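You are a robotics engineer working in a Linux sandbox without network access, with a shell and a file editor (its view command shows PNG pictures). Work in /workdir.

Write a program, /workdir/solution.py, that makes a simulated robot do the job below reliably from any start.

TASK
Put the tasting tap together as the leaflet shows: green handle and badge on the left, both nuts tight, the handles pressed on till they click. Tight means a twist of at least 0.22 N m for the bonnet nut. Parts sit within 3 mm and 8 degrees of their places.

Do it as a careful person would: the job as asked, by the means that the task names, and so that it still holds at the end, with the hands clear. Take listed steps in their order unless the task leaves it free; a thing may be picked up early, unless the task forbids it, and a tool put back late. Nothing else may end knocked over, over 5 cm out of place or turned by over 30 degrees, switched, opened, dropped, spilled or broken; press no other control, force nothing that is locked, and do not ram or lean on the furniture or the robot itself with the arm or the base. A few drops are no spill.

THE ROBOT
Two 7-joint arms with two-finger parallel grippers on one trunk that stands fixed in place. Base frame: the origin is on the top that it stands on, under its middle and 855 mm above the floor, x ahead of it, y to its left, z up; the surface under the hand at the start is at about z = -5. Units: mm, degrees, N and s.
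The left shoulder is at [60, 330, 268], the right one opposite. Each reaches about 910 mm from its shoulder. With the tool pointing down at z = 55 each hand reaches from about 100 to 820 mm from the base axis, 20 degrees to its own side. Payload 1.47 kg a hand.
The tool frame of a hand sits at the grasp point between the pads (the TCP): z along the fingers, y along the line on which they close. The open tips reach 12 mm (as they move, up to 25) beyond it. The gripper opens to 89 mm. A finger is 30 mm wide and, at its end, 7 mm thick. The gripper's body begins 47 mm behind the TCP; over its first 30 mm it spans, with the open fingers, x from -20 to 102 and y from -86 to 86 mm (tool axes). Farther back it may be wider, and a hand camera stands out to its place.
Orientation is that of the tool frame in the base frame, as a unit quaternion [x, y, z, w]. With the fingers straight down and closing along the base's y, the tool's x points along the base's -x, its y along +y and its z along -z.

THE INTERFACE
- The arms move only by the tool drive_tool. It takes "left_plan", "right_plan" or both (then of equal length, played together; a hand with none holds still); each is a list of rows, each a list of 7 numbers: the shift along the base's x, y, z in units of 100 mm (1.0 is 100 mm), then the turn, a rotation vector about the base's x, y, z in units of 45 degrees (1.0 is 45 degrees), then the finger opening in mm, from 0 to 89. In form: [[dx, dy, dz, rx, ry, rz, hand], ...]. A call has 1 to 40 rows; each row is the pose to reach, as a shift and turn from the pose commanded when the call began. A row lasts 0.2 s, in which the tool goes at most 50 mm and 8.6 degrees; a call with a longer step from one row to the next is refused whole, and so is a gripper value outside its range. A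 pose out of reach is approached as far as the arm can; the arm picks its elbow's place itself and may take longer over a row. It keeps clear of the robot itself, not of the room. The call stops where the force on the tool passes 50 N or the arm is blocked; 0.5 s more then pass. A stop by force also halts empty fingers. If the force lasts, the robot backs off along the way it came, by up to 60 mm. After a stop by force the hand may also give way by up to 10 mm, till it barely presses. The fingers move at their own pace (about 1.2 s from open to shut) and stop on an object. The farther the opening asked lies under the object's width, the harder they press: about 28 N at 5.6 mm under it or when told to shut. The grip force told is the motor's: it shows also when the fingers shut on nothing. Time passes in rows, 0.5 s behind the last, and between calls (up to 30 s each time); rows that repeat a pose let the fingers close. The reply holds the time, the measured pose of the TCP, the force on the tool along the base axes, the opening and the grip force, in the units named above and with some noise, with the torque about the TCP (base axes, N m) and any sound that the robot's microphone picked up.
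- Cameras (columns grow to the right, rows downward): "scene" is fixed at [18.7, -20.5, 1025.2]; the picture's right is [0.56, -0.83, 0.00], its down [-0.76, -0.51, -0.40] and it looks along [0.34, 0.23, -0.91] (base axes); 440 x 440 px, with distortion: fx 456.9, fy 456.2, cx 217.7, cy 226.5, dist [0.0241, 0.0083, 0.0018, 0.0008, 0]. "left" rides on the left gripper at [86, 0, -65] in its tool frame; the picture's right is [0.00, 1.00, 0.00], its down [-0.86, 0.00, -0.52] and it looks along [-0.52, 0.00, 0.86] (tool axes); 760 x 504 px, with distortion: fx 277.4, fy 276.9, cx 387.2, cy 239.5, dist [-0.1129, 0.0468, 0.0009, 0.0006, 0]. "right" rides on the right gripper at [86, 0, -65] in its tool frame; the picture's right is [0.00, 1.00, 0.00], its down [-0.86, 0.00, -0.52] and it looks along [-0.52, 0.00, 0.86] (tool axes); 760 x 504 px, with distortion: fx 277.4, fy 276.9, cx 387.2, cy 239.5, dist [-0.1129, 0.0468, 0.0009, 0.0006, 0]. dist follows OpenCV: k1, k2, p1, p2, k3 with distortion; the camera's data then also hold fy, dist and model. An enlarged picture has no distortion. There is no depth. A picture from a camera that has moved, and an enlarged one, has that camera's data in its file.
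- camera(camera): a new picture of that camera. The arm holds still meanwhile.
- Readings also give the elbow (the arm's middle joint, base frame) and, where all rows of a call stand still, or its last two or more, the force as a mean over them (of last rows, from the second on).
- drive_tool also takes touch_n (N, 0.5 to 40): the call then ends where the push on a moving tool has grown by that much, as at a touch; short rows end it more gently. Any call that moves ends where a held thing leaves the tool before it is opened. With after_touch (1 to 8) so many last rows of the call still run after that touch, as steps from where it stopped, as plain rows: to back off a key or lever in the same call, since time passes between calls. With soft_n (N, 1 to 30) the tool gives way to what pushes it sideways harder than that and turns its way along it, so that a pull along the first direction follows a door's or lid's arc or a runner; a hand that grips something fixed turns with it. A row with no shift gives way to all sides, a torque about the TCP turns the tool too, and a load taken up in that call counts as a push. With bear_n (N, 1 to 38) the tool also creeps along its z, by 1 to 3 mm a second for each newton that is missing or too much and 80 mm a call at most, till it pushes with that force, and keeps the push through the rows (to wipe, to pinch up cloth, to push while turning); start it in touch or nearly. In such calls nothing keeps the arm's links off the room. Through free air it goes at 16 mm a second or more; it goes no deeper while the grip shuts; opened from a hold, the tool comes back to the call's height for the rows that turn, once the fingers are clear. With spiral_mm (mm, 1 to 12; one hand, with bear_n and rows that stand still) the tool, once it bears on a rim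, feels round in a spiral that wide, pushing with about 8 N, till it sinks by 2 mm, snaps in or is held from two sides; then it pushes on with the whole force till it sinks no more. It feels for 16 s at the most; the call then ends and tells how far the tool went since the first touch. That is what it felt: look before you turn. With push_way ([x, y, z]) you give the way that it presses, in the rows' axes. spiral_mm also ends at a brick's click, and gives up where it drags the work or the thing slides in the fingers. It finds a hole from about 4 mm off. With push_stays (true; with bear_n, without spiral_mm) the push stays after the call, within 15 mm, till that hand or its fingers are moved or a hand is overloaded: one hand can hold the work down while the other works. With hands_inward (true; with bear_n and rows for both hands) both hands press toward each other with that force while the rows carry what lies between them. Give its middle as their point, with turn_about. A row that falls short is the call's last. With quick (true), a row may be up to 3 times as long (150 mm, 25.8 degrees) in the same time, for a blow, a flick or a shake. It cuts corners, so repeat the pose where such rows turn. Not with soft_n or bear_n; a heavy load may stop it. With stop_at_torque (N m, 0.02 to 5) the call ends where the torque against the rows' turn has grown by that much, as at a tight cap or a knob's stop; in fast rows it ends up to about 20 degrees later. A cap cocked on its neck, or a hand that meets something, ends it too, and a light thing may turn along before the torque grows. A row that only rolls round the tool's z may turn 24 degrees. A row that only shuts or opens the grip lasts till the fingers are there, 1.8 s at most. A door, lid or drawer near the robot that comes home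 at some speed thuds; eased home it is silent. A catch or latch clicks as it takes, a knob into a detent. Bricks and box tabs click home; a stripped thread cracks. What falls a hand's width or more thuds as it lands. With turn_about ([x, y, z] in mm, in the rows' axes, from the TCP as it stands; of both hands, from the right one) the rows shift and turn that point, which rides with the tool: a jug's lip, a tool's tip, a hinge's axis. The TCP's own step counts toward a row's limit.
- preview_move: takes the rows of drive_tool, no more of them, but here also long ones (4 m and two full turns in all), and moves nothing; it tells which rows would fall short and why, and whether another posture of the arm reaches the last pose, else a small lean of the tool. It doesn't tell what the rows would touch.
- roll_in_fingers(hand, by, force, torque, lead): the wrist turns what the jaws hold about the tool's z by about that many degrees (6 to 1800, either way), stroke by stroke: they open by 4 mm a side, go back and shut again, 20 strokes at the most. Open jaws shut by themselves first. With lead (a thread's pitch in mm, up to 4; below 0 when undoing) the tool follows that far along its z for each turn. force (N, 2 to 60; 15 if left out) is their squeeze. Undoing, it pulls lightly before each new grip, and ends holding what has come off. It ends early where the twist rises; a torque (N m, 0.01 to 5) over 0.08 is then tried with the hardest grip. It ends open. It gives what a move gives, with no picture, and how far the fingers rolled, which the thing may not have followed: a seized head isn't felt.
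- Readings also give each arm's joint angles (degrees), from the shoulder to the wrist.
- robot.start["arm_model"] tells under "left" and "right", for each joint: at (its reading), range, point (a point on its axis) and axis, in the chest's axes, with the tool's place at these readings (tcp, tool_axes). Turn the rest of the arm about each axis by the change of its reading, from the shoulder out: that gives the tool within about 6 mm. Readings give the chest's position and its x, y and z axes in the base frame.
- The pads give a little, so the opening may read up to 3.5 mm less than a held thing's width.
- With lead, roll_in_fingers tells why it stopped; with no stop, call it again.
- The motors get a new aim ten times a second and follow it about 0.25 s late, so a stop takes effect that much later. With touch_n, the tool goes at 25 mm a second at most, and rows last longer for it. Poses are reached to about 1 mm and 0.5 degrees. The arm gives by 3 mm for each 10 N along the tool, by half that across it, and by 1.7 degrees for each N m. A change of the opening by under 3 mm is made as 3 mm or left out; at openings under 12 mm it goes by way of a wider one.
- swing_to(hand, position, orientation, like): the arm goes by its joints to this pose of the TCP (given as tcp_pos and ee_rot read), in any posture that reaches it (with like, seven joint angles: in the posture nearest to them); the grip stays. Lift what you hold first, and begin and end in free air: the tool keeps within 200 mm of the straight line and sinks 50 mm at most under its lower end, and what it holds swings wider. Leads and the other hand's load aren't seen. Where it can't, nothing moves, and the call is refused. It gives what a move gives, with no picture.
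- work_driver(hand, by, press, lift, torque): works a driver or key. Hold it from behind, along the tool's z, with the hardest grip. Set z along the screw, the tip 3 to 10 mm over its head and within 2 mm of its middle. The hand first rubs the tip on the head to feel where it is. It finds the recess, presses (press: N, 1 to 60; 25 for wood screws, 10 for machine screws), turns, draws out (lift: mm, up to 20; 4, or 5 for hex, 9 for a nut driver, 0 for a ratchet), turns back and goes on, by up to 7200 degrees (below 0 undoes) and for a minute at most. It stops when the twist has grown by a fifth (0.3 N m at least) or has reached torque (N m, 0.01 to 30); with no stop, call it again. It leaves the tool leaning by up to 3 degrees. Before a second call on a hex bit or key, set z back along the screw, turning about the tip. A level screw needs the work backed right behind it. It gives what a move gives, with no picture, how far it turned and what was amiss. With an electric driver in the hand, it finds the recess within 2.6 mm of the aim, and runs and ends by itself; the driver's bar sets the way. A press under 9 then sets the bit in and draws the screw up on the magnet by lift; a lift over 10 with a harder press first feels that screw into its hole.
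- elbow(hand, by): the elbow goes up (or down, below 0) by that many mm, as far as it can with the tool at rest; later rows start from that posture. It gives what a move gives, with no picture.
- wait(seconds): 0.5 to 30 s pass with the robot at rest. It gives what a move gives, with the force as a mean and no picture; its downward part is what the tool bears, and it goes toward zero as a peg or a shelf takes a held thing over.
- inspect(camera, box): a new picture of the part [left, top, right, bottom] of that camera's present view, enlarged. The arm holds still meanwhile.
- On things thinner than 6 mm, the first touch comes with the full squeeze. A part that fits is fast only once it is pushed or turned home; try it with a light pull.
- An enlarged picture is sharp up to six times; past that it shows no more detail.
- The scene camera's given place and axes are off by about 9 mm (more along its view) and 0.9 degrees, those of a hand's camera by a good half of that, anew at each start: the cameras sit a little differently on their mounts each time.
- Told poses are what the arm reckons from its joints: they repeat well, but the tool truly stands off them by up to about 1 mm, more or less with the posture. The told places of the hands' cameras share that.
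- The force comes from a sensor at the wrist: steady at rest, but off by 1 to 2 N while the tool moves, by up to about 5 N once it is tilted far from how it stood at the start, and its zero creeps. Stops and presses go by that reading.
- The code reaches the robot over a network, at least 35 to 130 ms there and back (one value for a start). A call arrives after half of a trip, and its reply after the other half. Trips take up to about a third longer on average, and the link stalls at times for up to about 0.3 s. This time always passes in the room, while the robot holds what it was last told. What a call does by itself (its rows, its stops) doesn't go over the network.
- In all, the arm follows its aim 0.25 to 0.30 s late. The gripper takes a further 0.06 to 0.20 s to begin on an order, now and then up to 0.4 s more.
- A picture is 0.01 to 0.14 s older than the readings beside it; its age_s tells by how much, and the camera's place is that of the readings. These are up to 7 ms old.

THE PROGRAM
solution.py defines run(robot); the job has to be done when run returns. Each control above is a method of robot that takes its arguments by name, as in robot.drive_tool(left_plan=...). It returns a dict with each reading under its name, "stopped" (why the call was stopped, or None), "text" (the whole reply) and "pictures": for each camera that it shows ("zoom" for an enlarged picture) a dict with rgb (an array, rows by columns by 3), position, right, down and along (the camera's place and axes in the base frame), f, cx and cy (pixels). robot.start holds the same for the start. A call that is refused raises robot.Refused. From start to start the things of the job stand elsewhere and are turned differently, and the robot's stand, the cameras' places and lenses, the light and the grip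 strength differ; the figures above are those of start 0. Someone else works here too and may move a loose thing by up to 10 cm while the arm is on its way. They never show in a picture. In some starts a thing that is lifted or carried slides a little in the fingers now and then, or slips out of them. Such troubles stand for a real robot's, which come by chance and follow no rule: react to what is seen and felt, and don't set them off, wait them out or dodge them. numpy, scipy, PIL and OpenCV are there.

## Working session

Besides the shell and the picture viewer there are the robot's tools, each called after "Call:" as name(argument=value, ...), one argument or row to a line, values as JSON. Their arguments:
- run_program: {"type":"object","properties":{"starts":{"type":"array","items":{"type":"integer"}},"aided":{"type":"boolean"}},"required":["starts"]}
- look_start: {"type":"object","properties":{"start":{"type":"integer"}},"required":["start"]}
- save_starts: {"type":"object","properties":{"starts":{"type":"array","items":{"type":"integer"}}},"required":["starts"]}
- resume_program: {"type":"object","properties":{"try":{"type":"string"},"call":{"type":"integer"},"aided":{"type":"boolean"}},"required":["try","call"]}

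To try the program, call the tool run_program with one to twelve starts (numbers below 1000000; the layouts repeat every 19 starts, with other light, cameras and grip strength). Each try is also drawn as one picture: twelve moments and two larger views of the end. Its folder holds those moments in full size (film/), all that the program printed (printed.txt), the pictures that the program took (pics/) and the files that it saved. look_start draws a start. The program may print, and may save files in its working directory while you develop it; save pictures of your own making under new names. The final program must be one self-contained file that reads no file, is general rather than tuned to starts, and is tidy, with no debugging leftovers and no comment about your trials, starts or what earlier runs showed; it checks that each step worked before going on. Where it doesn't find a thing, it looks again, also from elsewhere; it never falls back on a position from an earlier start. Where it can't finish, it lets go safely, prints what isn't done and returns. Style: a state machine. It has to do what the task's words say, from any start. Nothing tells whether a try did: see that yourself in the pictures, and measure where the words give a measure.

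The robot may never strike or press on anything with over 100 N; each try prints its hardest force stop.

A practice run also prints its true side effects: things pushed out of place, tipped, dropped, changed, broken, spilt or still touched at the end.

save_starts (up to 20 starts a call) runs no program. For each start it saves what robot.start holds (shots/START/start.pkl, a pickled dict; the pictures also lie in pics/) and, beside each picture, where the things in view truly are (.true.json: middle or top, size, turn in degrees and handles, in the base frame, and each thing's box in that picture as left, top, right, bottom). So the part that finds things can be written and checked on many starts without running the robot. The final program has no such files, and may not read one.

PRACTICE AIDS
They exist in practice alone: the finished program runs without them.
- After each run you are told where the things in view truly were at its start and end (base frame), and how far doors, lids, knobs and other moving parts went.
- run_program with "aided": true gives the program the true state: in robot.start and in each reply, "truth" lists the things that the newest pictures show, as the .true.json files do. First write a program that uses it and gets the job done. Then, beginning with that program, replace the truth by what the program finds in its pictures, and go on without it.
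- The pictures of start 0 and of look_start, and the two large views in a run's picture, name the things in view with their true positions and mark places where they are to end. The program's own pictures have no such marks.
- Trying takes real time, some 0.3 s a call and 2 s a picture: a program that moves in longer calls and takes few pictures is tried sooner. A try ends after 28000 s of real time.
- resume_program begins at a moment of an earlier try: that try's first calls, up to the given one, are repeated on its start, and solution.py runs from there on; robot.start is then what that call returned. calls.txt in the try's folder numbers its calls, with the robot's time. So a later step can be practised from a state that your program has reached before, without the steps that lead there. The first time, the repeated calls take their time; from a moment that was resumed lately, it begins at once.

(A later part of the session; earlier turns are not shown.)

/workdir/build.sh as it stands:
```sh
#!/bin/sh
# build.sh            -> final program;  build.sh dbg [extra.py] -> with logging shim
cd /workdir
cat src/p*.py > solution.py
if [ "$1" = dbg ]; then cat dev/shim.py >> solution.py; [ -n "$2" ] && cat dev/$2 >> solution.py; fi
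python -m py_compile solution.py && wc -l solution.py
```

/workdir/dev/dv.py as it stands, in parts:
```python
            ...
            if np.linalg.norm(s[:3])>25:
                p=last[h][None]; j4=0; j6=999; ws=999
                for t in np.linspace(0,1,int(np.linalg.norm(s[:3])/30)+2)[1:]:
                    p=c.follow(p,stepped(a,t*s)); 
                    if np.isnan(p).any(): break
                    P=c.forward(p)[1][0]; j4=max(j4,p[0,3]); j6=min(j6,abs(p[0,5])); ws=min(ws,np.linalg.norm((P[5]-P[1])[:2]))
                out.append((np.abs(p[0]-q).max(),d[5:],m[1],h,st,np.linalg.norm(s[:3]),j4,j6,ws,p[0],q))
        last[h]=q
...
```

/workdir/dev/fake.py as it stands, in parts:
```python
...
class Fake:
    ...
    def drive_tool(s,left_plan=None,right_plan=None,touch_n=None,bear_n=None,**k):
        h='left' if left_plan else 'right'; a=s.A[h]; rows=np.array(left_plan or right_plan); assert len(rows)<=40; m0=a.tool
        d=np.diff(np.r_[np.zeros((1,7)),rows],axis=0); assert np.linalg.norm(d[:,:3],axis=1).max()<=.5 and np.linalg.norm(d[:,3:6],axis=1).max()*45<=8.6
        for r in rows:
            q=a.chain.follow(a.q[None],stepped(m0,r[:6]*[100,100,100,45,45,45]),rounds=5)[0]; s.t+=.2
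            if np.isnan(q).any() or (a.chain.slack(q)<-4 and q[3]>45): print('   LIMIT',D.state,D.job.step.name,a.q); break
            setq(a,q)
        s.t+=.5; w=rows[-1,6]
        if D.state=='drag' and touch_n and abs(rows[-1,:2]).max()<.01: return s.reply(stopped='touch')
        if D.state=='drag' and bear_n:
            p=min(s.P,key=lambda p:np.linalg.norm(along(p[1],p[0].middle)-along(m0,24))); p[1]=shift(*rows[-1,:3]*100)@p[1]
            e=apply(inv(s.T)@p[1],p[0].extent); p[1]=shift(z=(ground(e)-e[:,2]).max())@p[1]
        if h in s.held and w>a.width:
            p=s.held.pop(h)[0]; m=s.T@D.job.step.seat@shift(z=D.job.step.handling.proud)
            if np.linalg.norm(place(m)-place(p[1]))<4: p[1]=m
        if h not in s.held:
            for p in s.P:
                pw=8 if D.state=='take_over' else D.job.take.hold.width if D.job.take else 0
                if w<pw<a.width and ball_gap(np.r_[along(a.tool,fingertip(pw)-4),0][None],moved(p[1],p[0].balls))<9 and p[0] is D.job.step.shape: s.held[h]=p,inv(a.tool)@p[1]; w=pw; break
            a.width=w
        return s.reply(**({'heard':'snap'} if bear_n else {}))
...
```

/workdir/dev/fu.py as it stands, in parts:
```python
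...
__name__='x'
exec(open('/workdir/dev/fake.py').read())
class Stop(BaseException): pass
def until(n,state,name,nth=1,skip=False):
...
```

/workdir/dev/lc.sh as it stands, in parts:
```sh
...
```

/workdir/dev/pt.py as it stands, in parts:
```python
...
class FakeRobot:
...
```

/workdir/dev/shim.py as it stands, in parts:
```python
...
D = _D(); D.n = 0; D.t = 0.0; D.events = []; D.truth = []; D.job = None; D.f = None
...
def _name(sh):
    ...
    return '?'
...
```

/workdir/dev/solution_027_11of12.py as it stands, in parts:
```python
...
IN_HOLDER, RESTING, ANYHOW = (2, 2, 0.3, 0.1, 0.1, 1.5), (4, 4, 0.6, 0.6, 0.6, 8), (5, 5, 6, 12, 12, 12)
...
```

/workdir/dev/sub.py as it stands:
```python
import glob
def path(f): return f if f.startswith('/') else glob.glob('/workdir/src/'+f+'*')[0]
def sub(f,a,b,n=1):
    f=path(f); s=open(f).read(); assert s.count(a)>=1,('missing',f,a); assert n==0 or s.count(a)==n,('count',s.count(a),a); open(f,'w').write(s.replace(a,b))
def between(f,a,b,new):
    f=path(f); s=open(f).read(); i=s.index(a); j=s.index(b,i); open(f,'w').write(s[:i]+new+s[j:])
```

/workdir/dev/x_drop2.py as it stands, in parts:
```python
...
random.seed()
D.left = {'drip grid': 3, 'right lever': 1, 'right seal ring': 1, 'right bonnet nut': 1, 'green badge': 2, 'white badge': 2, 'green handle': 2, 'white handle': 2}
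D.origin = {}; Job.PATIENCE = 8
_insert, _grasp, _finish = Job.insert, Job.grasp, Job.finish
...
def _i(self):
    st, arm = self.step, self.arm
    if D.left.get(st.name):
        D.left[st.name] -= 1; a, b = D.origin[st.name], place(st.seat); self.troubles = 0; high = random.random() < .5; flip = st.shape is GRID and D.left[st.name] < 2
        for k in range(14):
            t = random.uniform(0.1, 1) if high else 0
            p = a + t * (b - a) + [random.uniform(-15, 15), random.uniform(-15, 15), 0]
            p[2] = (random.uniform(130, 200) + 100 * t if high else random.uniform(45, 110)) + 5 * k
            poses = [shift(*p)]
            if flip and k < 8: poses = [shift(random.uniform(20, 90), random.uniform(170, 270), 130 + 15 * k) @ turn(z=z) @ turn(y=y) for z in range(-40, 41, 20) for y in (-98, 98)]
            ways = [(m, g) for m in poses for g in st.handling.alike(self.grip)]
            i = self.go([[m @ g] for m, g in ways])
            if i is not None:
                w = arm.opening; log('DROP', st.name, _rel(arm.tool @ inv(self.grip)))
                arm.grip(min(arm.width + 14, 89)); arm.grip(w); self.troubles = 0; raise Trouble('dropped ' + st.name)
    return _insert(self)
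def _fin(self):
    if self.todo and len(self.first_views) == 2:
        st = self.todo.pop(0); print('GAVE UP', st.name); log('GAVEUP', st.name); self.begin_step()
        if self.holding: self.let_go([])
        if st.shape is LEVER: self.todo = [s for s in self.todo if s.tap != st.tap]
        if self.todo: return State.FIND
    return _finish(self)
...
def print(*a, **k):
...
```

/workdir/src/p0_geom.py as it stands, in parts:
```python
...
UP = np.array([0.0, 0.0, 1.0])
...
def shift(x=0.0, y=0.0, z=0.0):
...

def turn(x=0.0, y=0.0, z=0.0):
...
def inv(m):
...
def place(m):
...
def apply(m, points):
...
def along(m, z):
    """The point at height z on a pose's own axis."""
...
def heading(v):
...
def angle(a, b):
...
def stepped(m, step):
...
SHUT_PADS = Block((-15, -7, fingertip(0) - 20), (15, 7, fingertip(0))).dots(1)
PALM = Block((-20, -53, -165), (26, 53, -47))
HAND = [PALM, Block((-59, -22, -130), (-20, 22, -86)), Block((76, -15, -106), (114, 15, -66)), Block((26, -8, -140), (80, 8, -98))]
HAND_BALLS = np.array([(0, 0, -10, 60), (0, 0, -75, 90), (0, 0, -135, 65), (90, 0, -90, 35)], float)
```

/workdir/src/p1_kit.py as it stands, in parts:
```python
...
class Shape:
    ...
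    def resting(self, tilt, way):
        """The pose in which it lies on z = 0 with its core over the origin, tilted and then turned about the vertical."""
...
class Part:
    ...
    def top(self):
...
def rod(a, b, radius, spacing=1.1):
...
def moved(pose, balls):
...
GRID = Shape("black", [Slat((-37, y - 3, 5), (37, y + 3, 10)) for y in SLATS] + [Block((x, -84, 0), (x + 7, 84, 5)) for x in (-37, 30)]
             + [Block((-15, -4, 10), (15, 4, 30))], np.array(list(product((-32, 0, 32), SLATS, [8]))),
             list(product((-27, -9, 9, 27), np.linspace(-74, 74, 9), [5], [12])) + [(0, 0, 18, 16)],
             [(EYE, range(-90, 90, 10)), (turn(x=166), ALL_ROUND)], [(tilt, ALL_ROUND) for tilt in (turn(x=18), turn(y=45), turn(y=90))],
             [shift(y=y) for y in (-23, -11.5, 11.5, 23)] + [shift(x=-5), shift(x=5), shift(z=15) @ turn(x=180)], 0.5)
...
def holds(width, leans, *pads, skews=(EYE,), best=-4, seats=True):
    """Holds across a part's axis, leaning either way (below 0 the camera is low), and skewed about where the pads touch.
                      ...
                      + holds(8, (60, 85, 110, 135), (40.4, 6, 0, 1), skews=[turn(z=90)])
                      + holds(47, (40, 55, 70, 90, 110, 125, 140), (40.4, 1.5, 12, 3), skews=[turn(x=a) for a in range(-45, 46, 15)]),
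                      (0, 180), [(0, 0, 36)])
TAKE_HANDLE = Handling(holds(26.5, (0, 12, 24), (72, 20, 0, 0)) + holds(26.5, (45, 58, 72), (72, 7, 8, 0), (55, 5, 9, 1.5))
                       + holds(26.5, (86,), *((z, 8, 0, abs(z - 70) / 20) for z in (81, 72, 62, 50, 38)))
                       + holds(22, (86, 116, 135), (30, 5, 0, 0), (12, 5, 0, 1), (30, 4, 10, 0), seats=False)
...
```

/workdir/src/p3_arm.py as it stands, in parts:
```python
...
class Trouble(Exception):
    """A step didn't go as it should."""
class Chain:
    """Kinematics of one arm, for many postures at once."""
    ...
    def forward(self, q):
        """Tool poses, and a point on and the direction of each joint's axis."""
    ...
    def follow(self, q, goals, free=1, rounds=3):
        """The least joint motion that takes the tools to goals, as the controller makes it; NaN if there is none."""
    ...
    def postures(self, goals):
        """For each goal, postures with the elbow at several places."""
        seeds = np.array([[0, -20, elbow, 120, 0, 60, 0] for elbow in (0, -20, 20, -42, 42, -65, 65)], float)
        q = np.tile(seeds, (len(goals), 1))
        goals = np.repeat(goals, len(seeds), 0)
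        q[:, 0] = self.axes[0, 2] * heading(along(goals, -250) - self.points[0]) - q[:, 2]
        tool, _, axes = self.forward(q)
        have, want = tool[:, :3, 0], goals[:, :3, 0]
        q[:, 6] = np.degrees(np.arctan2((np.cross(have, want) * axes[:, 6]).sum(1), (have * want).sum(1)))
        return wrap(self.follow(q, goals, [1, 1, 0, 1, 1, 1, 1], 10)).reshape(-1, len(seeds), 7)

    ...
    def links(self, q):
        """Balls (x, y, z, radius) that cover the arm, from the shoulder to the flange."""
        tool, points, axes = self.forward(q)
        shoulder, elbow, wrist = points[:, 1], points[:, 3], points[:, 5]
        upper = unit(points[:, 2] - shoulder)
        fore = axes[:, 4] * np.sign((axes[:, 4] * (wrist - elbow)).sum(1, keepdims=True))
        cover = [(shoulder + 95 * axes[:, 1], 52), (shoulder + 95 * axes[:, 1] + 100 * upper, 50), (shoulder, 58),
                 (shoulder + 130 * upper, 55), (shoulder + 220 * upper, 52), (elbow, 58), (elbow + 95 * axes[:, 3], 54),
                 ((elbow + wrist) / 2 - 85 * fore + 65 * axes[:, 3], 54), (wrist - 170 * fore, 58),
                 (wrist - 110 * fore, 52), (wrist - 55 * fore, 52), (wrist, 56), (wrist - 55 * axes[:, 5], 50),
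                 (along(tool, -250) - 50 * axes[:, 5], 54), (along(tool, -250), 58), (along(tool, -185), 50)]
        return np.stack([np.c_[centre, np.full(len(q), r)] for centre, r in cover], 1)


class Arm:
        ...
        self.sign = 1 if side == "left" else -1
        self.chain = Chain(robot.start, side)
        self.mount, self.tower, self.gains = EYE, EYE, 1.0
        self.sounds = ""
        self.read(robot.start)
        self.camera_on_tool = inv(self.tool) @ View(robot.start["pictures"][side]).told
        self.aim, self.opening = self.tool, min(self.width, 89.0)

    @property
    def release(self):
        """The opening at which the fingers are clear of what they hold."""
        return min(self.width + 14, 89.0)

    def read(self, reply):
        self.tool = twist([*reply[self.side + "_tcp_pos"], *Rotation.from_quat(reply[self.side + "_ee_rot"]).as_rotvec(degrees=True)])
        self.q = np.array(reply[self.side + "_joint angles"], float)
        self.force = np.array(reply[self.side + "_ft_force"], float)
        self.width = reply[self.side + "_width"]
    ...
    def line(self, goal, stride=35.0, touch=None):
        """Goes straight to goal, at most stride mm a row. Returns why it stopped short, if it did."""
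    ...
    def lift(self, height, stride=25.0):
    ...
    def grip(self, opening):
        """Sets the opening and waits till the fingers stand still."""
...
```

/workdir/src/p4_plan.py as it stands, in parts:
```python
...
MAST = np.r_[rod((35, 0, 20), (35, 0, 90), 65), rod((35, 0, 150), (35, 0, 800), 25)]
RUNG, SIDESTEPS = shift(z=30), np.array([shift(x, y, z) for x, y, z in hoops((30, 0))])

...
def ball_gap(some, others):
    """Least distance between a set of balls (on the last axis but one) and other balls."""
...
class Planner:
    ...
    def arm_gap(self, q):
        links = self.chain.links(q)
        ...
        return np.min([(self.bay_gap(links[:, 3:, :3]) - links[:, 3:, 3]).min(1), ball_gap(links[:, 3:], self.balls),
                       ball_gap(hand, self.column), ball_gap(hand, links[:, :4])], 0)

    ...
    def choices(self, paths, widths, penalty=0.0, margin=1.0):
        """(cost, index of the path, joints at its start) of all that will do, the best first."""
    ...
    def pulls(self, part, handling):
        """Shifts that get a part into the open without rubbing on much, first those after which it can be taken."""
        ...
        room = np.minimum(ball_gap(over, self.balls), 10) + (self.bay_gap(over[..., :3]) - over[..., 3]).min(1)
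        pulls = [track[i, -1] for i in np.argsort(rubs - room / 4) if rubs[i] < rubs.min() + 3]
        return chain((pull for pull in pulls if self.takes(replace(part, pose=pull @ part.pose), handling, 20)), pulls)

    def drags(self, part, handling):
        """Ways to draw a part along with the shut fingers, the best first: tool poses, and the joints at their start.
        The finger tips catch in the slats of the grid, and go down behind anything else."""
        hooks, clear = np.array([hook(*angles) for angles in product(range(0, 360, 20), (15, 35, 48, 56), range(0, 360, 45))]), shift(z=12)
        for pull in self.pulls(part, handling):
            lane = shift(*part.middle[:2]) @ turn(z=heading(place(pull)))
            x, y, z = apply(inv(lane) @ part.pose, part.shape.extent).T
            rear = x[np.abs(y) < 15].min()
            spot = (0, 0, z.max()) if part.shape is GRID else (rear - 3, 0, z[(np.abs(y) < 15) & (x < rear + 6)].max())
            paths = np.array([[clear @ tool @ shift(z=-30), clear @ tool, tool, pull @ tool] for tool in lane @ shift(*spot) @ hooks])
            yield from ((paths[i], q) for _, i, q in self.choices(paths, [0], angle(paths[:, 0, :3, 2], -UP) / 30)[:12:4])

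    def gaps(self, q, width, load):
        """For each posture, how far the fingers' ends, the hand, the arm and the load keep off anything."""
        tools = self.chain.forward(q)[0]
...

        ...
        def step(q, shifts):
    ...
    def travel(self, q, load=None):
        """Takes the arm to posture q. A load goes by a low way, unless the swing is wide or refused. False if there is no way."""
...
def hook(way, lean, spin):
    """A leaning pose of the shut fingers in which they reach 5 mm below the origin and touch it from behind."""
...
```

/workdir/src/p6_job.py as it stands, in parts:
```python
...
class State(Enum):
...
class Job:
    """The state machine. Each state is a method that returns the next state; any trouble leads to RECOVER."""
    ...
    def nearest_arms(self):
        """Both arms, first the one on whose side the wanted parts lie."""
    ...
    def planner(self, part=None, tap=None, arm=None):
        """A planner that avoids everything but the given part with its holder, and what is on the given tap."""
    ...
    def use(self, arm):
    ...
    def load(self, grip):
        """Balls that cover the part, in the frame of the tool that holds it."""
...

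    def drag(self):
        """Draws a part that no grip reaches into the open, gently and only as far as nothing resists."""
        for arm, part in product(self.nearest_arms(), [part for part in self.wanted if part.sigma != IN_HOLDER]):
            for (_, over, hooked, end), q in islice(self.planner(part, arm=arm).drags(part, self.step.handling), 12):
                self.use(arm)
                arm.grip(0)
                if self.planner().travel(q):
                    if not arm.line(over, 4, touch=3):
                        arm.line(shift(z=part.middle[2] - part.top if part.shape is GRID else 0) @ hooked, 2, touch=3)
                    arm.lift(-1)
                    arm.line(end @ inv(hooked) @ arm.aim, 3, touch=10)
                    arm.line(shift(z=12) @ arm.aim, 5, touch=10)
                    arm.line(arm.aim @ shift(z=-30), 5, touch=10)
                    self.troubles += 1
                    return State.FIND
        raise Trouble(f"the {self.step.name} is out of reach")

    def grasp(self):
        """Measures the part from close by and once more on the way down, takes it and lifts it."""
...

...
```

```bash
cd /workdir && python - <<'EOF'
exec(open('/workdir/dev/sub.py').read())
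between('p4','    def drags(self','    def gaps(self','''    def drags(self, part, handling):
        """Ways to draw a part along with the shut fingers, the best first: tool poses, and the joints at their start.
        The finger tips catch in the slats of the grid, and go down behind anything else."""
        hooks = np.array([hook(*angles) for angles in product(range(0, 360, 20), (15, 35, 48, 56), range(0, 360, 45))])
        for pull in self.pulls(part, handling):
            lane = shift(*part.middle) @ turn(z=heading(place(pull)))
            x, y, z = apply(inv(lane) @ part.pose, part.shape.extent).T
            rear = x[np.abs(y) < 15].min()
            behind, level = (0, 2) if part.shape is GRID else (rear - 3, z[(np.abs(y) < 15) & (x < rear + 6)].max())
            clear, tools = shift(z=z.max() - level + 12), lane @ shift(behind, 0, level) @ hooks
            paths = np.stack([clear @ tools @ shift(z=-30), clear @ tools, tools, pull @ tools], 1)
            yield from ((paths[i], q) for _, i, q in self.choices(paths, [0], angle(tools[:, :3, 2], -UP) / 30)[:12:4])

''')
between('p6','    def drag(self','    def grasp(self','''    def drag(self):
        """Draws a part that no grip reaches into the open, gently and only as far as nothing resists."""
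        for arm, part in product(self.nearest_arms(), [part for part in self.wanted if part.sigma != IN_HOLDER]):
            for (start, over, hooked, end), q in islice(self.planner(part, arm=arm).drags(part, self.step.handling), 12):
                self.use(arm)
                arm.grip(0)
                if self.planner().travel(q):
                    if arm.line(over, 4, touch=3):
                        raise Trouble(f"something is in the way of the {self.step.name}")
                    arm.line(hooked, 2, touch=3)
                    arm.lift(-1)
                    for a, b in ((hooked, end), (hooked, over), (over, start)):
                        arm.line(b @ inv(a) @ arm.aim, 4, touch=10)
                    self.troubles += 1
                    return State.FIND
        raise Trouble(f"the {self.step.name} is out of reach")

''')
between('p1','    @property\n    def top(self)','    @property\n    def balls','')
sub('p1','''skews=[turn(x=a) for a in range(-45, 46, 15)]),
''','''skews=[turn(x=a) for a in range(-45, 46, 15)])
                      + holds(16, (90,), (8, 2.5, 7, 0), seats=False) + holds(16, (120, 140), (10, 2, 12, 1), seats=False)
                      + holds(64, (55, 70, 90, 110, 125), (32, 1.5, 11, 2), skews=[turn(x=90), turn(x=-90)], seats=False),
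''')
sub('p4','''                       ball_gap(hand, self.column), ball_gap(hand, links[:, :4])], 0)''','''                       ball_gap(hand, self.column), ball_gap(hand, links[:, :4]),
                       np.linalg.norm(links[:, 11, :2] - links[:, 2, :2], axis=1) - ELBOW_FLIP], 0)''')
sub('p4','RUNG, SIDESTEPS =','ELBOW_FLIP = 130        # with the wrist this near the shoulder\'s axis, the arm throws its elbow round\nRUNG, SIDESTEPS =')
between('/workdir/dev/fake.py',"        if D.state=='drag' and touch_n and","            e=apply(inv(s.T)","""        if D.state=='drag' and touch_n==10 and abs(rows[-1,2])<.001:
            p=min((p for p in s.P if p[0] is D.job.step.shape),key=lambda p:np.linalg.norm(along(p[1],p[0].middle)-along(m0,24))); p[1]=shift(*rows[-1,:3]*92)@p[1]
""")
EOF
grep -n "\.top" src/*.py; ./build.sh; head -c 600 dev/vt.py; cat dev/fakeall.sh
```

```text
1802 solution.py
import sys,pickle,glob; sys.path[:0]=['/workdir/dev','/workdir']
from mont import mont
from kin import layout
for f in sorted(glob.glob('/workdir/src/p*.py')): exec(compile(open(f).read(),f,'exec'))
np.set_printoptions(precision=2,suppress=True,linewidth=200)
def tower(s):
    T,yaw,_=layout(s); return shift(*T)@turn(z=yaw)
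CAM=EYE.copy(); CAM[:3]=np.array([[0,1,0],[-.8557,0,-.5174],[-.5174,0,.8557],[86,0,-65]]).T
def oldview(run,n,w=89,m=np.zeros(6)):
    wide=View(pickle.load(open(f'/workdir/runs/{run}/{n[:-1] if n[-1]=="z" else n.split("_")[0]}.pkl','rb')))
    return View(pickle.load(open(cd /workdir/dev; echo "$@" | tr ' ' '\n' | xargs -P2 -I{} sh -c 'python fake.py {} > /tmp/fake_{}.txt 2>&1'; for s in "$@"; do uniq /tmp/fake_$s.txt | tail -12 | cut -c1-200 | tr '\n' '|' | sed 's/   */ /g;s/The tap is assembled./OK/'; echo; done
```

```bash
cd /workdir && python - <<'EOF'
exec(open('/workdir/dev/sub.py').read())
sub('p1','''holds(16, (90,), (8, 2.5, 7, 0), seats=False) + holds(16, (120, 140), (10, 2, 12, 1), seats=False)''','''holds(16, (90,), (1, 2.5, 0, 0), seats=False) + holds(16, (45, 60, 120, 135), (6, 1.5, 12, 1), seats=False)''')
EOF
./build.sh; (V=1 timeout 560 python dev/mc.py 9 'white badge' 14 1 -20 135 -230 -100 > /tmp/m1.txt 2>&1 &  V=1 timeout 560 python dev/mc.py 4 'green badge' 14 2 0 135 -335 -150 > /tmp/m2.txt 2>&1; wait); cat /tmp/m1.txt /tmp/m2.txt
```

```text
1802 solution.py
0 [  50 -213    4] @145 SET_[  90 -255] ok 13s
1 [  12 -196    4] @-90 SET_[ -90 -220] ok 28s
2 [  23 -209    4] @-11 SET_[ -90 -220] ok 22s
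3 [  60 -215    4] @-136 SET_[ -90 -220] ok 27s
4 [  10 -219    4] @-52 SET_[ -90 -220] ok 26s
5 [  22 -229    4] @-128 SET_[-120 -220] ok 17s
6 [ 109 -222    4] @-63 s_out_of_reach s_out_of_reach s_out_of_reach s_out_of_reach s_out_of_reach s_out_of_reach LOOP 15s
7 [  87 -207    4] @143 SET_[ -90 -220] ok 22s
8 [ -19 -196    4] @152 SET_[-120 -220] ok 17s
9 [  33 -159    4] @71 SET_[-120 -220] ok 17s
10 [  88 -213    4] @135 SET_[ -90 -220] ok 22s
11 [  37 -172    4] @132 SET_[ -80 -220] ok 26s
12 [  -3 -204    4] @102 SET_[ -80 -220] ok 24s
13 [  29 -189    4] @-152 ok 2s
0 [  35 -280    4] @-67 SET_[-100 -280] ok 28s
1 [  12 -224    4] @-98 SET_[-120 -200] ok 33s
2 [  58 -211    4] @152 SET_[ -80 -280] ok 33s
3 [  53 -300    4] @125 SET_[-120 -180] he_green_badge he_green_badge he_green_badge he_green_badge he_green_badge LOOP 43s
4 [  27 -171    4] @-115 SET_[-120 -200] ok 34s
5 [  70 -225    4] @-50 SET_[-110 -200] ok 32s
6 [  46 -238    4] @78 SET_[-120 -160] ok 31s
7 [  52 -155    4] @-147 DRAG[  44 -171] SET_[-110 -180] ok 37s
8 [  23 -301    4] @-143 SET_[-120 -240] ok 35s
9 [  40 -163    4] @-78 SET_[ -90 -280] ok 28s
10 [ 112 -315    4] @21 ok 2s
11 [  28 -254    4] @109 SET_[-110 -200] ok 37s
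12 [  25 -251    4] @-119 SET_[-120 -180] ok 29s
13 [  12 -288    4] @-137 SET_[-110 -240] ok 31s
```

```bash
cd /workdir && ls dev/x_*; cat dev/x_probe*.py 2>/dev/null | head -30; (I=3 V=1 python dev/mc.py 4 'green badge' 14 2 0 135 -335 -150; grep -v " fit \| seen " /tmp/mc_4.txt | tail -32 | cut -c1-170)
```

```text
dev/x_collect.py
dev/x_drop.py
dev/x_drop2.py
3 [  53 -300    4] @125 SET_[-120 -180] he_green_badge he_green_badge he_green_badge he_green_badge he_green_badge LOOP 44s
[140 176s]     swing r (103.9,-180.6,301.3 tilt 9.1@-138 x@21) q [-63  27 102 109 -27  69  23] F [0 0 0] w 67.0  dq 0 
[141 178s]     swing r (96.0,-194.8,264.8 tilt 6.9@58 x@10) q [-33  16  68 101 -18  80  27] F [0 0 0] w 67.0  dq 0 
[142 180s]     swing r (78.4,-203.2,337.3 tilt 9.8@68 x@-2) q [-3  5 34 93 -9 90 30] F [0 0 0] w 67.0  dq 0 
[143 182s]     swing r (30.0,-215.0,460.0 tilt 0.0@-156 x@-10) q [ 27  -6   0  85   0 101  34] F [0 0 0] w 67.0  dq 0 
[144 182s]     drive r (30.0,-215.0,400.0 tilt 0.0@-156 x@-10) q [ 27 -10   0 100   0  90  34] F [0 0 0] w 67.0   
[146 183s] STATE approach
[147 184s]     drive r (30.0,-215.0,400.0 tilt 0.0@-156 x@-10) q [ 27 -10   0 100   0  90  34] F [0 0 0] w 67.0   
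[148 185s]     drive r (30.0,-215.0,460.0 tilt 0.0@-156 x@-10) q [ 27  -6   0  85   0 101  34] F [0 0 0] w 67.0   
[149 187s]     swing r (-92.2,-182.8,308.5 tilt 35.0@-150 x@30) q [ 67 -61 -18 159 -35  51  36] F [0 0 0] w 67.0  dq 0 
[150 189s]     drive r (-122.2,-181.3,98.5 tilt 35.0@-150 x@30) q [  3 -32  30 182 -58 -17  62] F [0 0 0] w 67.0   
[150 189s] STATE grasp
   LIMIT grasp green badge [  3.  -31.8  30.  181.5 -57.6 -17.4  62.3]
[153 190s]     drive r (-122.2,-181.3,98.5 tilt 35.0@-150 x@30) q [  3 -32  30 182 -58 -17  62] F [0 0 0] w 67.0 {'touch_n': 5}  
[153 190s] STATE recover
[154 191s]     drive r (-122.2,-181.3,113.5 tilt 35.0@-150 x@30) q [ 25 -33   4 179 -74  -5  71] F [0 0 0] w 67.0   
[155 192s]     drive r (-62.3,-184.3,113.5 tilt 35.0@-150 x@30) q [-10 -22  32 172 -62 -19  57] F [0 0 0] w 67.0   
[156 193s]     drive r (-62.3,-184.3,113.5 tilt 35.0@-150 x@30) q [-10 -22  32 172 -62 -19  57] F [0 0 0] w 67.0   
[156 193s] STATE find
[157 197s]     drive r (87.5,-192.0,443.6 tilt 35.0@-150 x@30) q [-93  38 136 117 -36  58  20] F [0 0 0] w 67.0   
[158 199s]     swing r (103.9,-180.6,301.3 tilt 9.1@-138 x@21) q [-63  27 102 109 -27  69  23] F [0 0 0] w 67.0  dq 0 
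[159 200s]     swing r (96.0,-194.8,264.8 tilt 6.9@58 x@10) q [-33  16  68 101 -18  80  27] F [0 0 0] w 67.0  dq 0 
[160 202s]     swing r (78.4,-203.2,337.3 tilt 9.8@68 x@-2) q [-3  5 34 93 -9 90 30] F [0 0 0] w 67.0  dq 0 
[161 204s]     swing r (30.0,-215.0,460.0 tilt 0.0@-156 x@-10) q [ 27  -6   0  85   0 101  34] F [0 0 0] w 67.0  dq 0 
[162 205s]     drive r (30.0,-215.0,400.0 tilt 0.0@-156 x@-10) q [ 27 -10   0 100   0  90  34] F [0 0 0] w 67.0   
[164 205s] STATE approach
[165 206s]     drive r (30.0,-215.0,400.0 tilt 0.0@-156 x@-10) q [ 27 -10   0 100   0  90  34] F [0 0 0] w 67.0   
[166 207s]     drive r (30.0,-215.0,460.0 tilt 0.0@-156 x@-10) q [ 27  -6   0  85   0 101  34] F [0 0 0] w 67.0   
[167 209s]     swing r (-92.2,-182.8,308.5 tilt 35.0@-150 x@30) q [ 67 -61 -18 159 -35  51  36] F [0 0 0] w 67.0  dq 0 
[168 211s]     drive r (-122.2,-181.3,98.5 tilt 35.0@-150 x@30) q [  3 -32  30 182 -58 -17  62] F [0 0 0] w 67.0   
[168 211s] STATE grasp
   LIMIT grasp green badge [  3.  -31.8  30.  181.5 -57.6 -17.4  62.3]
[171 213s]     drive r (-122.2,-181.3,98.5 tilt 35.0@-150 x@30) q [  3 -32  30 182 -58 -17  62] F [0 0 0] w 67.0 {'touch_n': 5}  
```

```bash
cd /workdir && python - <<'EOF'
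exec(open('/workdir/dev/sub.py').read())
sub('/workdir/dev/dv.py',"p=last[h][None]; j4=0;","p=last[h][None]; rate=0; N=int(np.linalg.norm(s[:3])/30)+1; j4=0;")
sub('/workdir/dev/dv.py',"p=c.follow(p,stepped(a,t*s)); ","p0=p; p=c.follow(p,stepped(a,t*s)); rate=max(rate,np.abs(p-p0)[0,:4].max()/np.linalg.norm(s[:3])*N*30)")
sub('/workdir/dev/dv.py',"j4,j6,ws,p[0],q))","j4,rate,ws,p[0],q))")
sub('/workdir/dev/dv.py',"J6 %.0f","rate %.0f")
EOF
python dev/dv.py 'runs/02[1-8]_*' | head -24 | cut -c1-80; python - <<'EOF'
import pickle,numpy as np
o=pickle.load(open('/tmp/dv.pkl','rb'))
n=[x for x in o if x[1][:3] in('021','022','024','026')]
print('normal: by rate'); 
for x in sorted(n,key=lambda x:-x[7])[:12]: print('%.0f %s %s %s %s len %.0f J4 %.0f rate %.0f ws %.0f'%x[:9])
print('by ws')
for x in sorted(n,key=lambda x:x[8])[:10]: print('%.0f %s %s %s %s len %.0f J4 %.0f rate %.0f ws %.0f'%x[:9])
EOF
```

```text
6106
nan 028_start218 496 r  drag right lever len 26 J4 0 rate 0 ws 999 [nan nan nan 
193 028_start209 638 l  drag right lever len 361 J4 175 rate 10 ws 120 [ -5. -18
149 028_start218 497 r  find right lever len 372 J4 186 rate 19 ws 97 [  76.  -5
116 028_start218 953 r  recover green badge len 63 J4 179 rate 12 ws 138 [  71. 
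69 028_start209 170 r  approach drip grid len 103 J4 109 rate 5 ws 403 [  6.  28
29 024_start58 95 l  insert drip grid len 48 J4 174 rate 10 ws 169 [  3. -34.  6
28 028_start218 946 r  drag green badge len 393 J4 177 rate 13 ws 153 [  39.   1
23 025_start92 1109 r  approach white badge len 91 J4 174 rate 17 ws 171 [-15.  
20 028_start218 1247 r  approach white badge len 357 J4 173 rate 12 ws 165 [  7.
19 022_start38 95 l  insert drip grid len 47 J4 176 rate 11 ws 157 [  8. -26.  4
19 028_start218 1201 r  approach white badge len 360 J4 173 rate 17 ws 174 [ -0.
19 028_start218 1224 r  approach white badge len 364 J4 173 rate 12 ws 165 [  9.
19 028_start218 1270 r  approach white badge len 364 J4 173 rate 12 ws 165 [  7.
18 028_start213 125 l  grasp drip grid len 38 J4 174 rate 7 ws 158 [-24. -60.  5
16 022_start38 90 l  carry drip grid len 152 J4 174 rate 5 ws 146 [ 15. -68.  49
16 025_start84 125 l  grasp drip grid len 38 J4 180 rate 10 ws 138 [  33.  -33. 
15 025_start92 1060 r  approach white badge len 90 J4 173 rate 15 ws 173 [ -8.  
14 025_start84 122 l  grasp drip grid len 39 J4 176 rate 8 ws 152 [  22.  -49.  
14 023_start25 525 l  grasp right seal ring len 34 J4 173 rate 10 ws 172 [-25. -
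13 025_start92 480 l  carry right lever len 91 J4 174 rate 25 ws 167 [ 42. -36. 
12 025_start81 787 r  approach green handle len 145 J4 177 rate 22 ws 129 [   4.
11 028_start218 491 r  drag right lever len 362 J4 176 rate 21 ws 135 [  23.  -2
11 028_start201 353 l  drag right lever len 335 J4 163 rate 8 ws 200 [  22.  -12
normal: by rate
1 026_start100 403 r  grasp green handle len 31 J4 170 rate 24 ws 190
0 021_start43 60 l  grasp drip grid len 31 J4 165 rate 22 ws 217
3 021_start42 270 r  grasp right bonnet nut len 36 J4 165 rate 21 ws 213
0 026_start100 86 l  grasp drip grid len 36 J4 166 rate 21 ws 210
1 026_start100 83 l  grasp drip grid len 37 J4 166 rate 20 ws 211
2 022_start53 427 r  grasp green handle len 32 J4 150 rate 20 ws 294
0 026_start100 400 r  grasp green handle len 42 J4 170 rate 18 ws 189
2 021_start43 63 l  grasp drip grid len 30 J4 164 rate 18 ws 220
2 021_start43 446 r  grasp green handle len 31 J4 170 rate 18 ws 188
2 021_start43 449 r  grasp green handle len 27 J4 171 rate 18 ws 185
1 026_start100 462 r  press green handle len 115 J4 83 rate 15 ws 454
5 022_start45 13 r  survey drip grid len 116 J4 104 rate 15 ws 372
by ws
0 022_start38 98 l  insert drip grid len 53 J4 177 rate 10 ws 128
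0 026_start116 47 l  calibrate drip grid len 174 J4 155 rate 7 ws 129
0 022_start45 105 l  insert drip grid len 54 J4 174 rate 10 ws 129
0 022_start45 108 l  find left lever len 94 J4 171 rate 5 ws 129
0 022_start38 101 l  find left lever len 95 J4 174 rate 5 ws 129
0 022_start45 97 l  carry drip grid len 150 J4 174 rate 5 ws 130
0 022_start40 48 l  calibrate drip grid len 184 J4 156 rate 6 ws 131
0 026_start114 98 l  insert drip grid len 53 J4 174 rate 9 ws 137
0 026_start114 101 l  find left lever len 95 J4 171 rate 5 ws 137
0 026_start114 90 l  carry drip grid len 148 J4 173 rate 5 ws 139
```

```bash
cd /workdir && python - <<'EOF'
exec(open('/workdir/dev/sub.py').read())
sub('p4',''', ball_gap(hand, links[:, :4]),
                       np.linalg.norm(links[:, 11, :2] - links[:, 2, :2], axis=1) - ELBOW_FLIP], 0)''',''', ball_gap(hand, links[:, :4])], 0)''')
between('p4','ELBOW_FLIP =','RUNG, SIDESTEPS','')
EOF
cat > /tmp/t.py <<'EOF'
import sys; __name__='x'
exec(open('/workdir/dev/pt.py').read())
r=FakeRobot(0); C={h:Chain(r.start,{'l':'left','r':'right'}[h]) for h in 'lr'}
o=[x for x in pickle.load(open('/tmp/dv.pkl','rb')) if np.isfinite(x[0])]
def sg(c,q):
    L=c.links(q[None]); hand=np.concatenate([L[:,-5:],moved(c.forward(q[None])[0],HAND_BALLS*[1,1,1,.7])],1); col=rod(c.points[0]*[1,1,0],c.points[0],45)
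    return ball_gap(hand,col)[0],ball_gap(hand,L[:,:4])[0],ball_gap(L[:,8:11],L[:,:3])[0],L[0,11,2]
T=[(x,sg(C[x[3]],x[9]),sg(C[x[3]],x[10])) for x in o if x[6]>150]
def show(t): x,a,b=t; print('%3.0f %s %s %s%-26s'%x[:5],'model',np.round(a),'real',np.round(b),x[10].astype(int))
for t in sorted(T,key=lambda t:-t[0][0])[:10]: show(t)
print('col'); [show(t) for t in sorted(T,key=lambda t:t[2][0])[:8]]
print('links'); [show(t) for t in sorted(T,key=lambda t:t[2][1])[:8]]
EOF
python /tmp/t.py; Q=1 sh dev/lc.sh 218 490 498 160;  Q=1 sh dev/lc.sh 218 945 955 160
```

```text
193 028_start209 638 l drag right lever          model [ 82.  69.  63. 291.] real [ 30. -29. -21. 191.] [  59  -60 -112  170  -94    9   76]
149 028_start218 497 r find right lever          model [206. 193. 186. 611.] real [206. 115. 187. 683.] [ -27  -41   30  110 -144  -75  -28]
116 028_start218 953 r recover green badge       model [ 25.  12.  38. 263.] real [ 69.  56.  50. 312.] [ 146   57 -118  174  -62  -47  -50]
 29 024_start58 95 l insert drip grid          model [ 69.  56.  50. 281.] real [ 59.  46.  40. 286.] [ 16 -28  39 176  10  19  53]
 28 028_start218 946 r drag green badge          model [ 39.  50.  44. 184.] real [ 45.  51.  50. 185.] [  66   16   -9  174   22  -56 -127]
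 23 025_start92 1109 r approach white badge      model [ 59.  -2. -22. 239.] real [ 58.  32.  12. 240.] [  8  -3  41 172  37 -39  17]
 20 028_start218 1247 r approach white badge      model [ 75.  68.  45. 193.] real [ 75.  77.  70. 193.] [ 26  14   4 170   0 -56  -3]
 19 022_start38 95 l insert drip grid          model [ 57.  44.  39. 274.] real [ 54.  41.  35. 277.] [ 15 -24  34 177   4  13  48]
 19 028_start218 1201 r approach white badge      model [ 75.  62.  40. 194.] real [ 75.  77.  69. 193.] [ 18  14   8 170  -5 -56  -1]
 19 028_start218 1224 r approach white badge      model [ 74.  70.  46. 190.] real [ 73.  77.  70. 190.] [ 27  15   4 170   0 -56  -3]
col
  2 028_start201 196 l recover drip grid         model [ 16.   3.  40. 323.] real [ 16.   3.  40. 323.] [ 68 -36   2 176 -79  86 -40]
  0 028_start201 639 r drag right lever          model [ 17.  54.  50. 145.] real [ 17.  54.  50. 145.] [ 28  33   3 174 -15 -81  80]
  0 028_start218 951 r drag green badge          model [ 29.  37.  35. 187.] real [ 29.  37.  35. 187.] [  66   15   -8  177   22  -58 -126]
  1 028_start201 192 l insert drip grid          model [ 30.  17.  55. 261.] real [ 30.  17.  55. 261.] [ 64 -10   3 173 -83  83 -18]
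193 028_start209 638 l drag right lever          model [ 82.  69.  63. 291.] real [ 30. -29. -21. 191.] [  59  -60 -112  170  -94    9   76]
 16 025_start84 125 l grasp drip grid           model [ 37.  24.  19. 281.] real [ 33.  20.  15. 282.] [  40  -31   26  181   14   23 -139]
  0 028_start201 637 r drag right lever          model [40. 96. 91. 96.] real [40. 96. 91. 96.] [ 31  47   4 164 -12 -85  80]
  1 028_start209 643 l drag right lever          model [ 40. -44. -29. 206.] real [ 40. -43. -29. 205.] [  45  -65 -107  171  -69   19   48]
links
  1 028_start209 643 l drag right lever          model [ 40. -44. -29. 206.] real [ 40. -43. -29. 205.] [  45  -65 -107  171  -69   19   48]
193 028_start209 638 l drag right lever          model [ 82.  69.  63. 291.] real [ 30. -29. -21. 191.] [  59  -60 -112  170  -94    9   76]
  3 028_start209 639 l drag right lever          model [ 53. -18.   5. 168.] real [ 50. -17.   3. 168.] [  66  -71 -117  164 -112   17   92]
  1 028_start209 641 l drag right lever          model [ 55.   0.  18. 149.] real [ 55.   0.  18. 149.] [  66  -62 -124  162  -95    5   70]
  2 028_start201 196 l recover drip grid         model [ 16.   3.  40. 323.] real [ 16.   3.  40. 323.] [ 68 -36   2 176 -79  86 -40]
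  0 026_start105 472 r insert white handle       model [108.   8.  -4. 332.] real [108.   8.  -4. 332.] [-46  63 111 164  29 -56 -78]
  1 026_start105 470 r insert white handle       model [111.  10. -14. 300.] real [111.  10. -15. 299.] [-42  67 101 165  20 -61 -78]
  1 026_start105 465 r carry white handle        model [111.  12. -18. 298.] real [111.  12. -19. 297.] [-41  74 100 166  12 -64 -77]
[490] swing r (-73.7,-101.7,445.4 t34.8@-143 x@-143) q [76 -51 -3 133 -27 73 -135] w 0.0 dq 1 
[491] drive r (-74.5,-101.7,86.0 t35.2@-143 x@-143) q [34 -20 17 168 -102 6 -58] w 0.0 
[492] drive r (-60.0,-91.6,61.0 t35.1@-143 x@-143) q [38 -9 14 162 -120 12 -41] w 0.0 T 
[493] drive r (-60.2,-91.2,53.1 t35.1@-143 x@-143) q [38 -7 14 161 -123 13 -37] w 0.0 T TOUCH
[494] drive r (-89.1,-127.4,28.9 t35.9@-143 x@-143) q [42 -8 16 168 -131 19 -23] F [3. 3.1 4.7] w 0.0 {'bear_n': 5, 'push_way': [0, 0, -1]} 
[495] drive r (-92.7,-133.7,58.3 t34.1@-143 x@-143) q [36 -20 17 171 -117 9 -41] w 0.0 
[496] drive r (-102.7,-140.6,81.5 t35.1@-143 x@-143) q [37 -35 15 181 -86 4 -73] w 0.0 
[496] find right lever
[497] drive r (-20.0,-152.4,441.8 t34.7@-143 x@-143) q [-27 -41 30 110 -144 -75 -28] w 0.0 
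[498] swing r (83.4,-63.2,653.4 t90.3@-143 x@127) q [-20 -41 23 110 -105 -31 4] w 0.0 dq 0 
[945] swing r (69.7,-139.1,466.3 t47.9@-143 x@161) q [11 -52 15 139 22 45 -149] w 0.0 dq 1 
[946] drive r (22.3,-102.7,76.1 t48.0@-143 x@161) q [66 16 -9 174 22 -56 -127] w 0.0 
[947] drive r (39.8,-89.3,56.4 t48.0@-143 x@161) q [63 24 -10 168 18 -58 -125] w 0.0 T 
[948] drive r (39.9,-89.3,47.3 t48.0@-143 x@161) q [63 26 -10 168 17 -60 -124] w 0.0 T TOUCH
[949] drive r (29.0,-103.1,47.4 t48.6@-143 x@161) q [63 28 -9 170 17 -64 -123] F [1.4 0.8 6.3] w 0.0 {'bear_n': 5, 'push_way': [0, 0, -1]} 
[950] drive r (25.7,-107.2,52.8 t47.4@-143 x@161) q [63 24 -9 172 18 -60 -124] w 0.0 
[951] drive r (10.3,-118.0,76.3 t47.9@-143 x@161) q [66 15 -8 177 22 -58 -126] w 0.0 
[951] find green badge
[951] TROUBLE find green badge Trouble('the right arm finds no way to its lookout')
[951] cpu 34
[951] recover green badge
[952] drive r (10.0,-118.3,90.9 t47.8@-143 x@161) q [67 9 -8 178 26 -53 -130] w 0.0 
[953] drive r (10.6,-117.6,151.9 t48.3@-143 x@161) q [146 57 -118 174 -62 -47 -50] w 0.0 
[954] drive r (10.4,-118.2,151.4 t48.0@-143 x@161) q [146 57 -118 174 -63 -47 -50] w 40.0 
[954] find green badge
[955] drive r (10.5,-117.8,451.2 t48.0@-143 x@161) q [135 54 -149 118 -120 -75 0] w 40.0 
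```

```bash
cd /workdir && python - <<'EOF'
exec(open('/workdir/dev/sub.py').read())
sub('p4','''            paths = np.stack([clear @ tools @ shift(z=-30), clear @ tools, tools, pull @ tools], 1)
            yield from ((paths[i], q) for _, i, q in self.choices(paths, [0], angle(tools[:, :3, 2], -UP) / 30)[:12:4])
''','''            down = np.stack([clear @ tools @ shift(z=-30), clear @ tools, tools], 1)
            paths = np.concatenate([down, pull @ down[:, ::-1]], 1)
            cramped = np.linalg.norm((along(paths, -WRIST) - self.chain.points[0])[..., :2], axis=2).min(1) < 150
            penalty = np.where(cramped, np.inf, angle(tools[:, :3, 2], -UP) / 30)
            yield from ((paths[i], q) for _, i, q in self.choices(paths, [0], penalty)[:12:4])
''')
sub('p3','along(goals, -250)','along(goals, -WRIST)')
sub('p3','(along(tool, -250) - 50 * axes[:, 5], 54), (along(tool, -250), 58)','(along(tool, -WRIST) - 50 * axes[:, 5], 54), (along(tool, -WRIST), 58)')
sub('p0','PALM = Block','WRIST = 250     # how far it lies behind the TCP\nPALM = Block')
between('p6','    def drag(self','    def grasp(self','''    def drag(self):
        """Draws a part that no grip reaches into the open, gently and only as far as nothing resists."""
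        for arm, part in product(self.nearest_arms(), [part for part in self.wanted if part.sigma != IN_HOLDER]):
            for way, q in islice(self.planner(part, arm=arm).drags(part, self.step.handling), 12):
                self.use(arm)
                arm.grip(0)
                if self.planner().travel(q):
                    if arm.line(way[1], 4, touch=3):
                        raise Trouble(f"something is in the way of the {self.step.name}")
                    arm.line(way[2], 2, touch=3)
                    arm.lift(-1)
                    for a, b in pairwise(way[2:]):
                        arm.line(b @ inv(a) @ arm.aim, 4, touch=10)
                    self.troubles += 1
                    return State.FIND
        raise Trouble(f"the {self.step.name} is out of reach")

''')
EOF
./build.sh; (I=3 V=1 python dev/mc.py 4 'green badge' 14 2 0 135 -335 -150 &
cat > /tmp/t.py <<'EOF'
import sys
exec(open('/workdir/dev/fu.py').read())
job=until(9,'approach','white badge',skip=True); sh=job.step.shape
m=R.T@shift(109,-222)@sh.resting(sh.rests[0][0],-63); part=[p for p in job.loose if p.shape is sh][0]; part.pose=m; part.sigma=RESTING
print([(_name(p.shape),along(inv(R.T)@p.pose,p.shape.middle).round()) for p in job.loose])
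pl=job.planner(part,arm=job.arms['right'])
for pull in pl.pulls(part,job.step.handling): print(place(inv(R.T)@pull@R.T).round())
print(len(list(pl.drags(part,job.step.handling))))
EOF
python /tmp/t.py; wait)
```

```text
1804 solution.py
[('HANDLE_green', array([  15., -274.,   12.])), ('HANDLE_white', array([ -13., -148.,   12.])), ('BADGE_white', array([ 109., -222.,    4.]))]
[-48.  13.   0.]
[-19.   5.   0.]
[-48.  13.   0.]
[-19.   5.   0.]
0
3 [  53 -300    4] @125 SET_[-120 -180] ok 28s
```

```bash
cd /workdir && python - <<'EOF'
exec(open('/workdir/dev/sub.py').read())
sub('p4','rubs.min() + 3]','rubs.min() + 8]')
s=open('/workdir/dev/x_drop2.py').read()
s=s.replace(s[s.index("D.left = {"):s.index("D.origin = {}")],"D.left = {'drip grid': 1, 'right lever': 1, 'green badge': 3, 'white badge': 3}\n")
s=s.replace("high = random.random() < .5; flip = st.shape is GRID and D.left[st.name] < 2","high = random.random() < (.3 if 'badge' in st.name else .8); flip = False")
s=s.replace("random.uniform(45, 110)","random.uniform(25, 90)").replace("random.uniform(-15, 15), random.uniform(-15, 15)","random.uniform(-6, 6), random.uniform(-6, 6)")
s+='''_check = Job.check
def _c(self):
    r = _check(self); return State.DONE if 'handle' in self.step.name else r
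Job.check = _c
'''
s=s.replace("if self.todo: return State.FIND","if self.todo and 'handle' not in self.step.name: return State.FIND")
open('/workdir/dev/x_drop3.py','w').write(s)
EOF
./build.sh; sh dev/fakeall.sh 0 1 2 3 4 5 6 7 8 9 10 11 12 13 14 15 16 17 18; I=6 V=1 python dev/mc.py 9 'white badge' 14 1 -20 135 -230 -100
```

```text
1804 solution.py
0: OK| robot 661 s, cpu 42 s, calls 432|
1: HIDDEN insert green handle NUT 0.0|OK| robot 677 s, cpu 44 s, calls 437|
2: HIDDEN insert green handle NUT 0.23|OK| robot 696 s, cpu 43 s, calls 435|
3: OK| robot 668 s, cpu 43 s, calls 430|
4: OK| robot 665 s, cpu 44 s, calls 426|
5: HIDDEN insert green handle NUT 0.0|OK| robot 679 s, cpu 45 s, calls 435|
6: OK| robot 665 s, cpu 49 s, calls 431|
7: HIDDEN insert green handle NUT 0.0|OK| robot 694 s, cpu 42 s, calls 440|
8: OK| robot 686 s, cpu 50 s, calls 436|
9: OK| robot 728 s, cpu 96 s, calls 462|
10: OK| robot 685 s, cpu 46 s, calls 438|
11: OK| robot 666 s, cpu 43 s, calls 427|
12: OK| robot 668 s, cpu 44 s, calls 427|
13: OK| robot 658 s, cpu 44 s, calls 425|
14: OK| robot 653 s, cpu 42 s, calls 421|
15: HIDDEN insert white handle NUT 0.0|OK| robot 733 s, cpu 101 s, calls 464|
16: OK| robot 667 s, cpu 43 s, calls 429|
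17: OK| robot 669 s, cpu 47 s, calls 427|
18: OK| robot 670 s, cpu 44 s, calls 434|
Still running in the background as job /tmp/bash_jobs.1000/fb26acbba0e3 (pid 12014).
```

```bash
cd /workdir && sleep 60; tail -2 /tmp/bash_jobs.1000/fb26acbba0e3/stdout; ./build.sh dbg x_drop3.py; rm -rf /tmp/src_030; cp -r src /tmp/src_030; df -h /workdir | tail -1
```

```text
18: OK| robot 670 s, cpu 44 s, calls 434|
6 [ 109 -222    4] @-63 s_out_of_reach s_out_of_reach s_out_of_reach s_out_of_reach s_out_of_reach s_out_of_reach LOOP 79s
1926 solution.py
/dev/vda        252G   11G   71G  14% /
```

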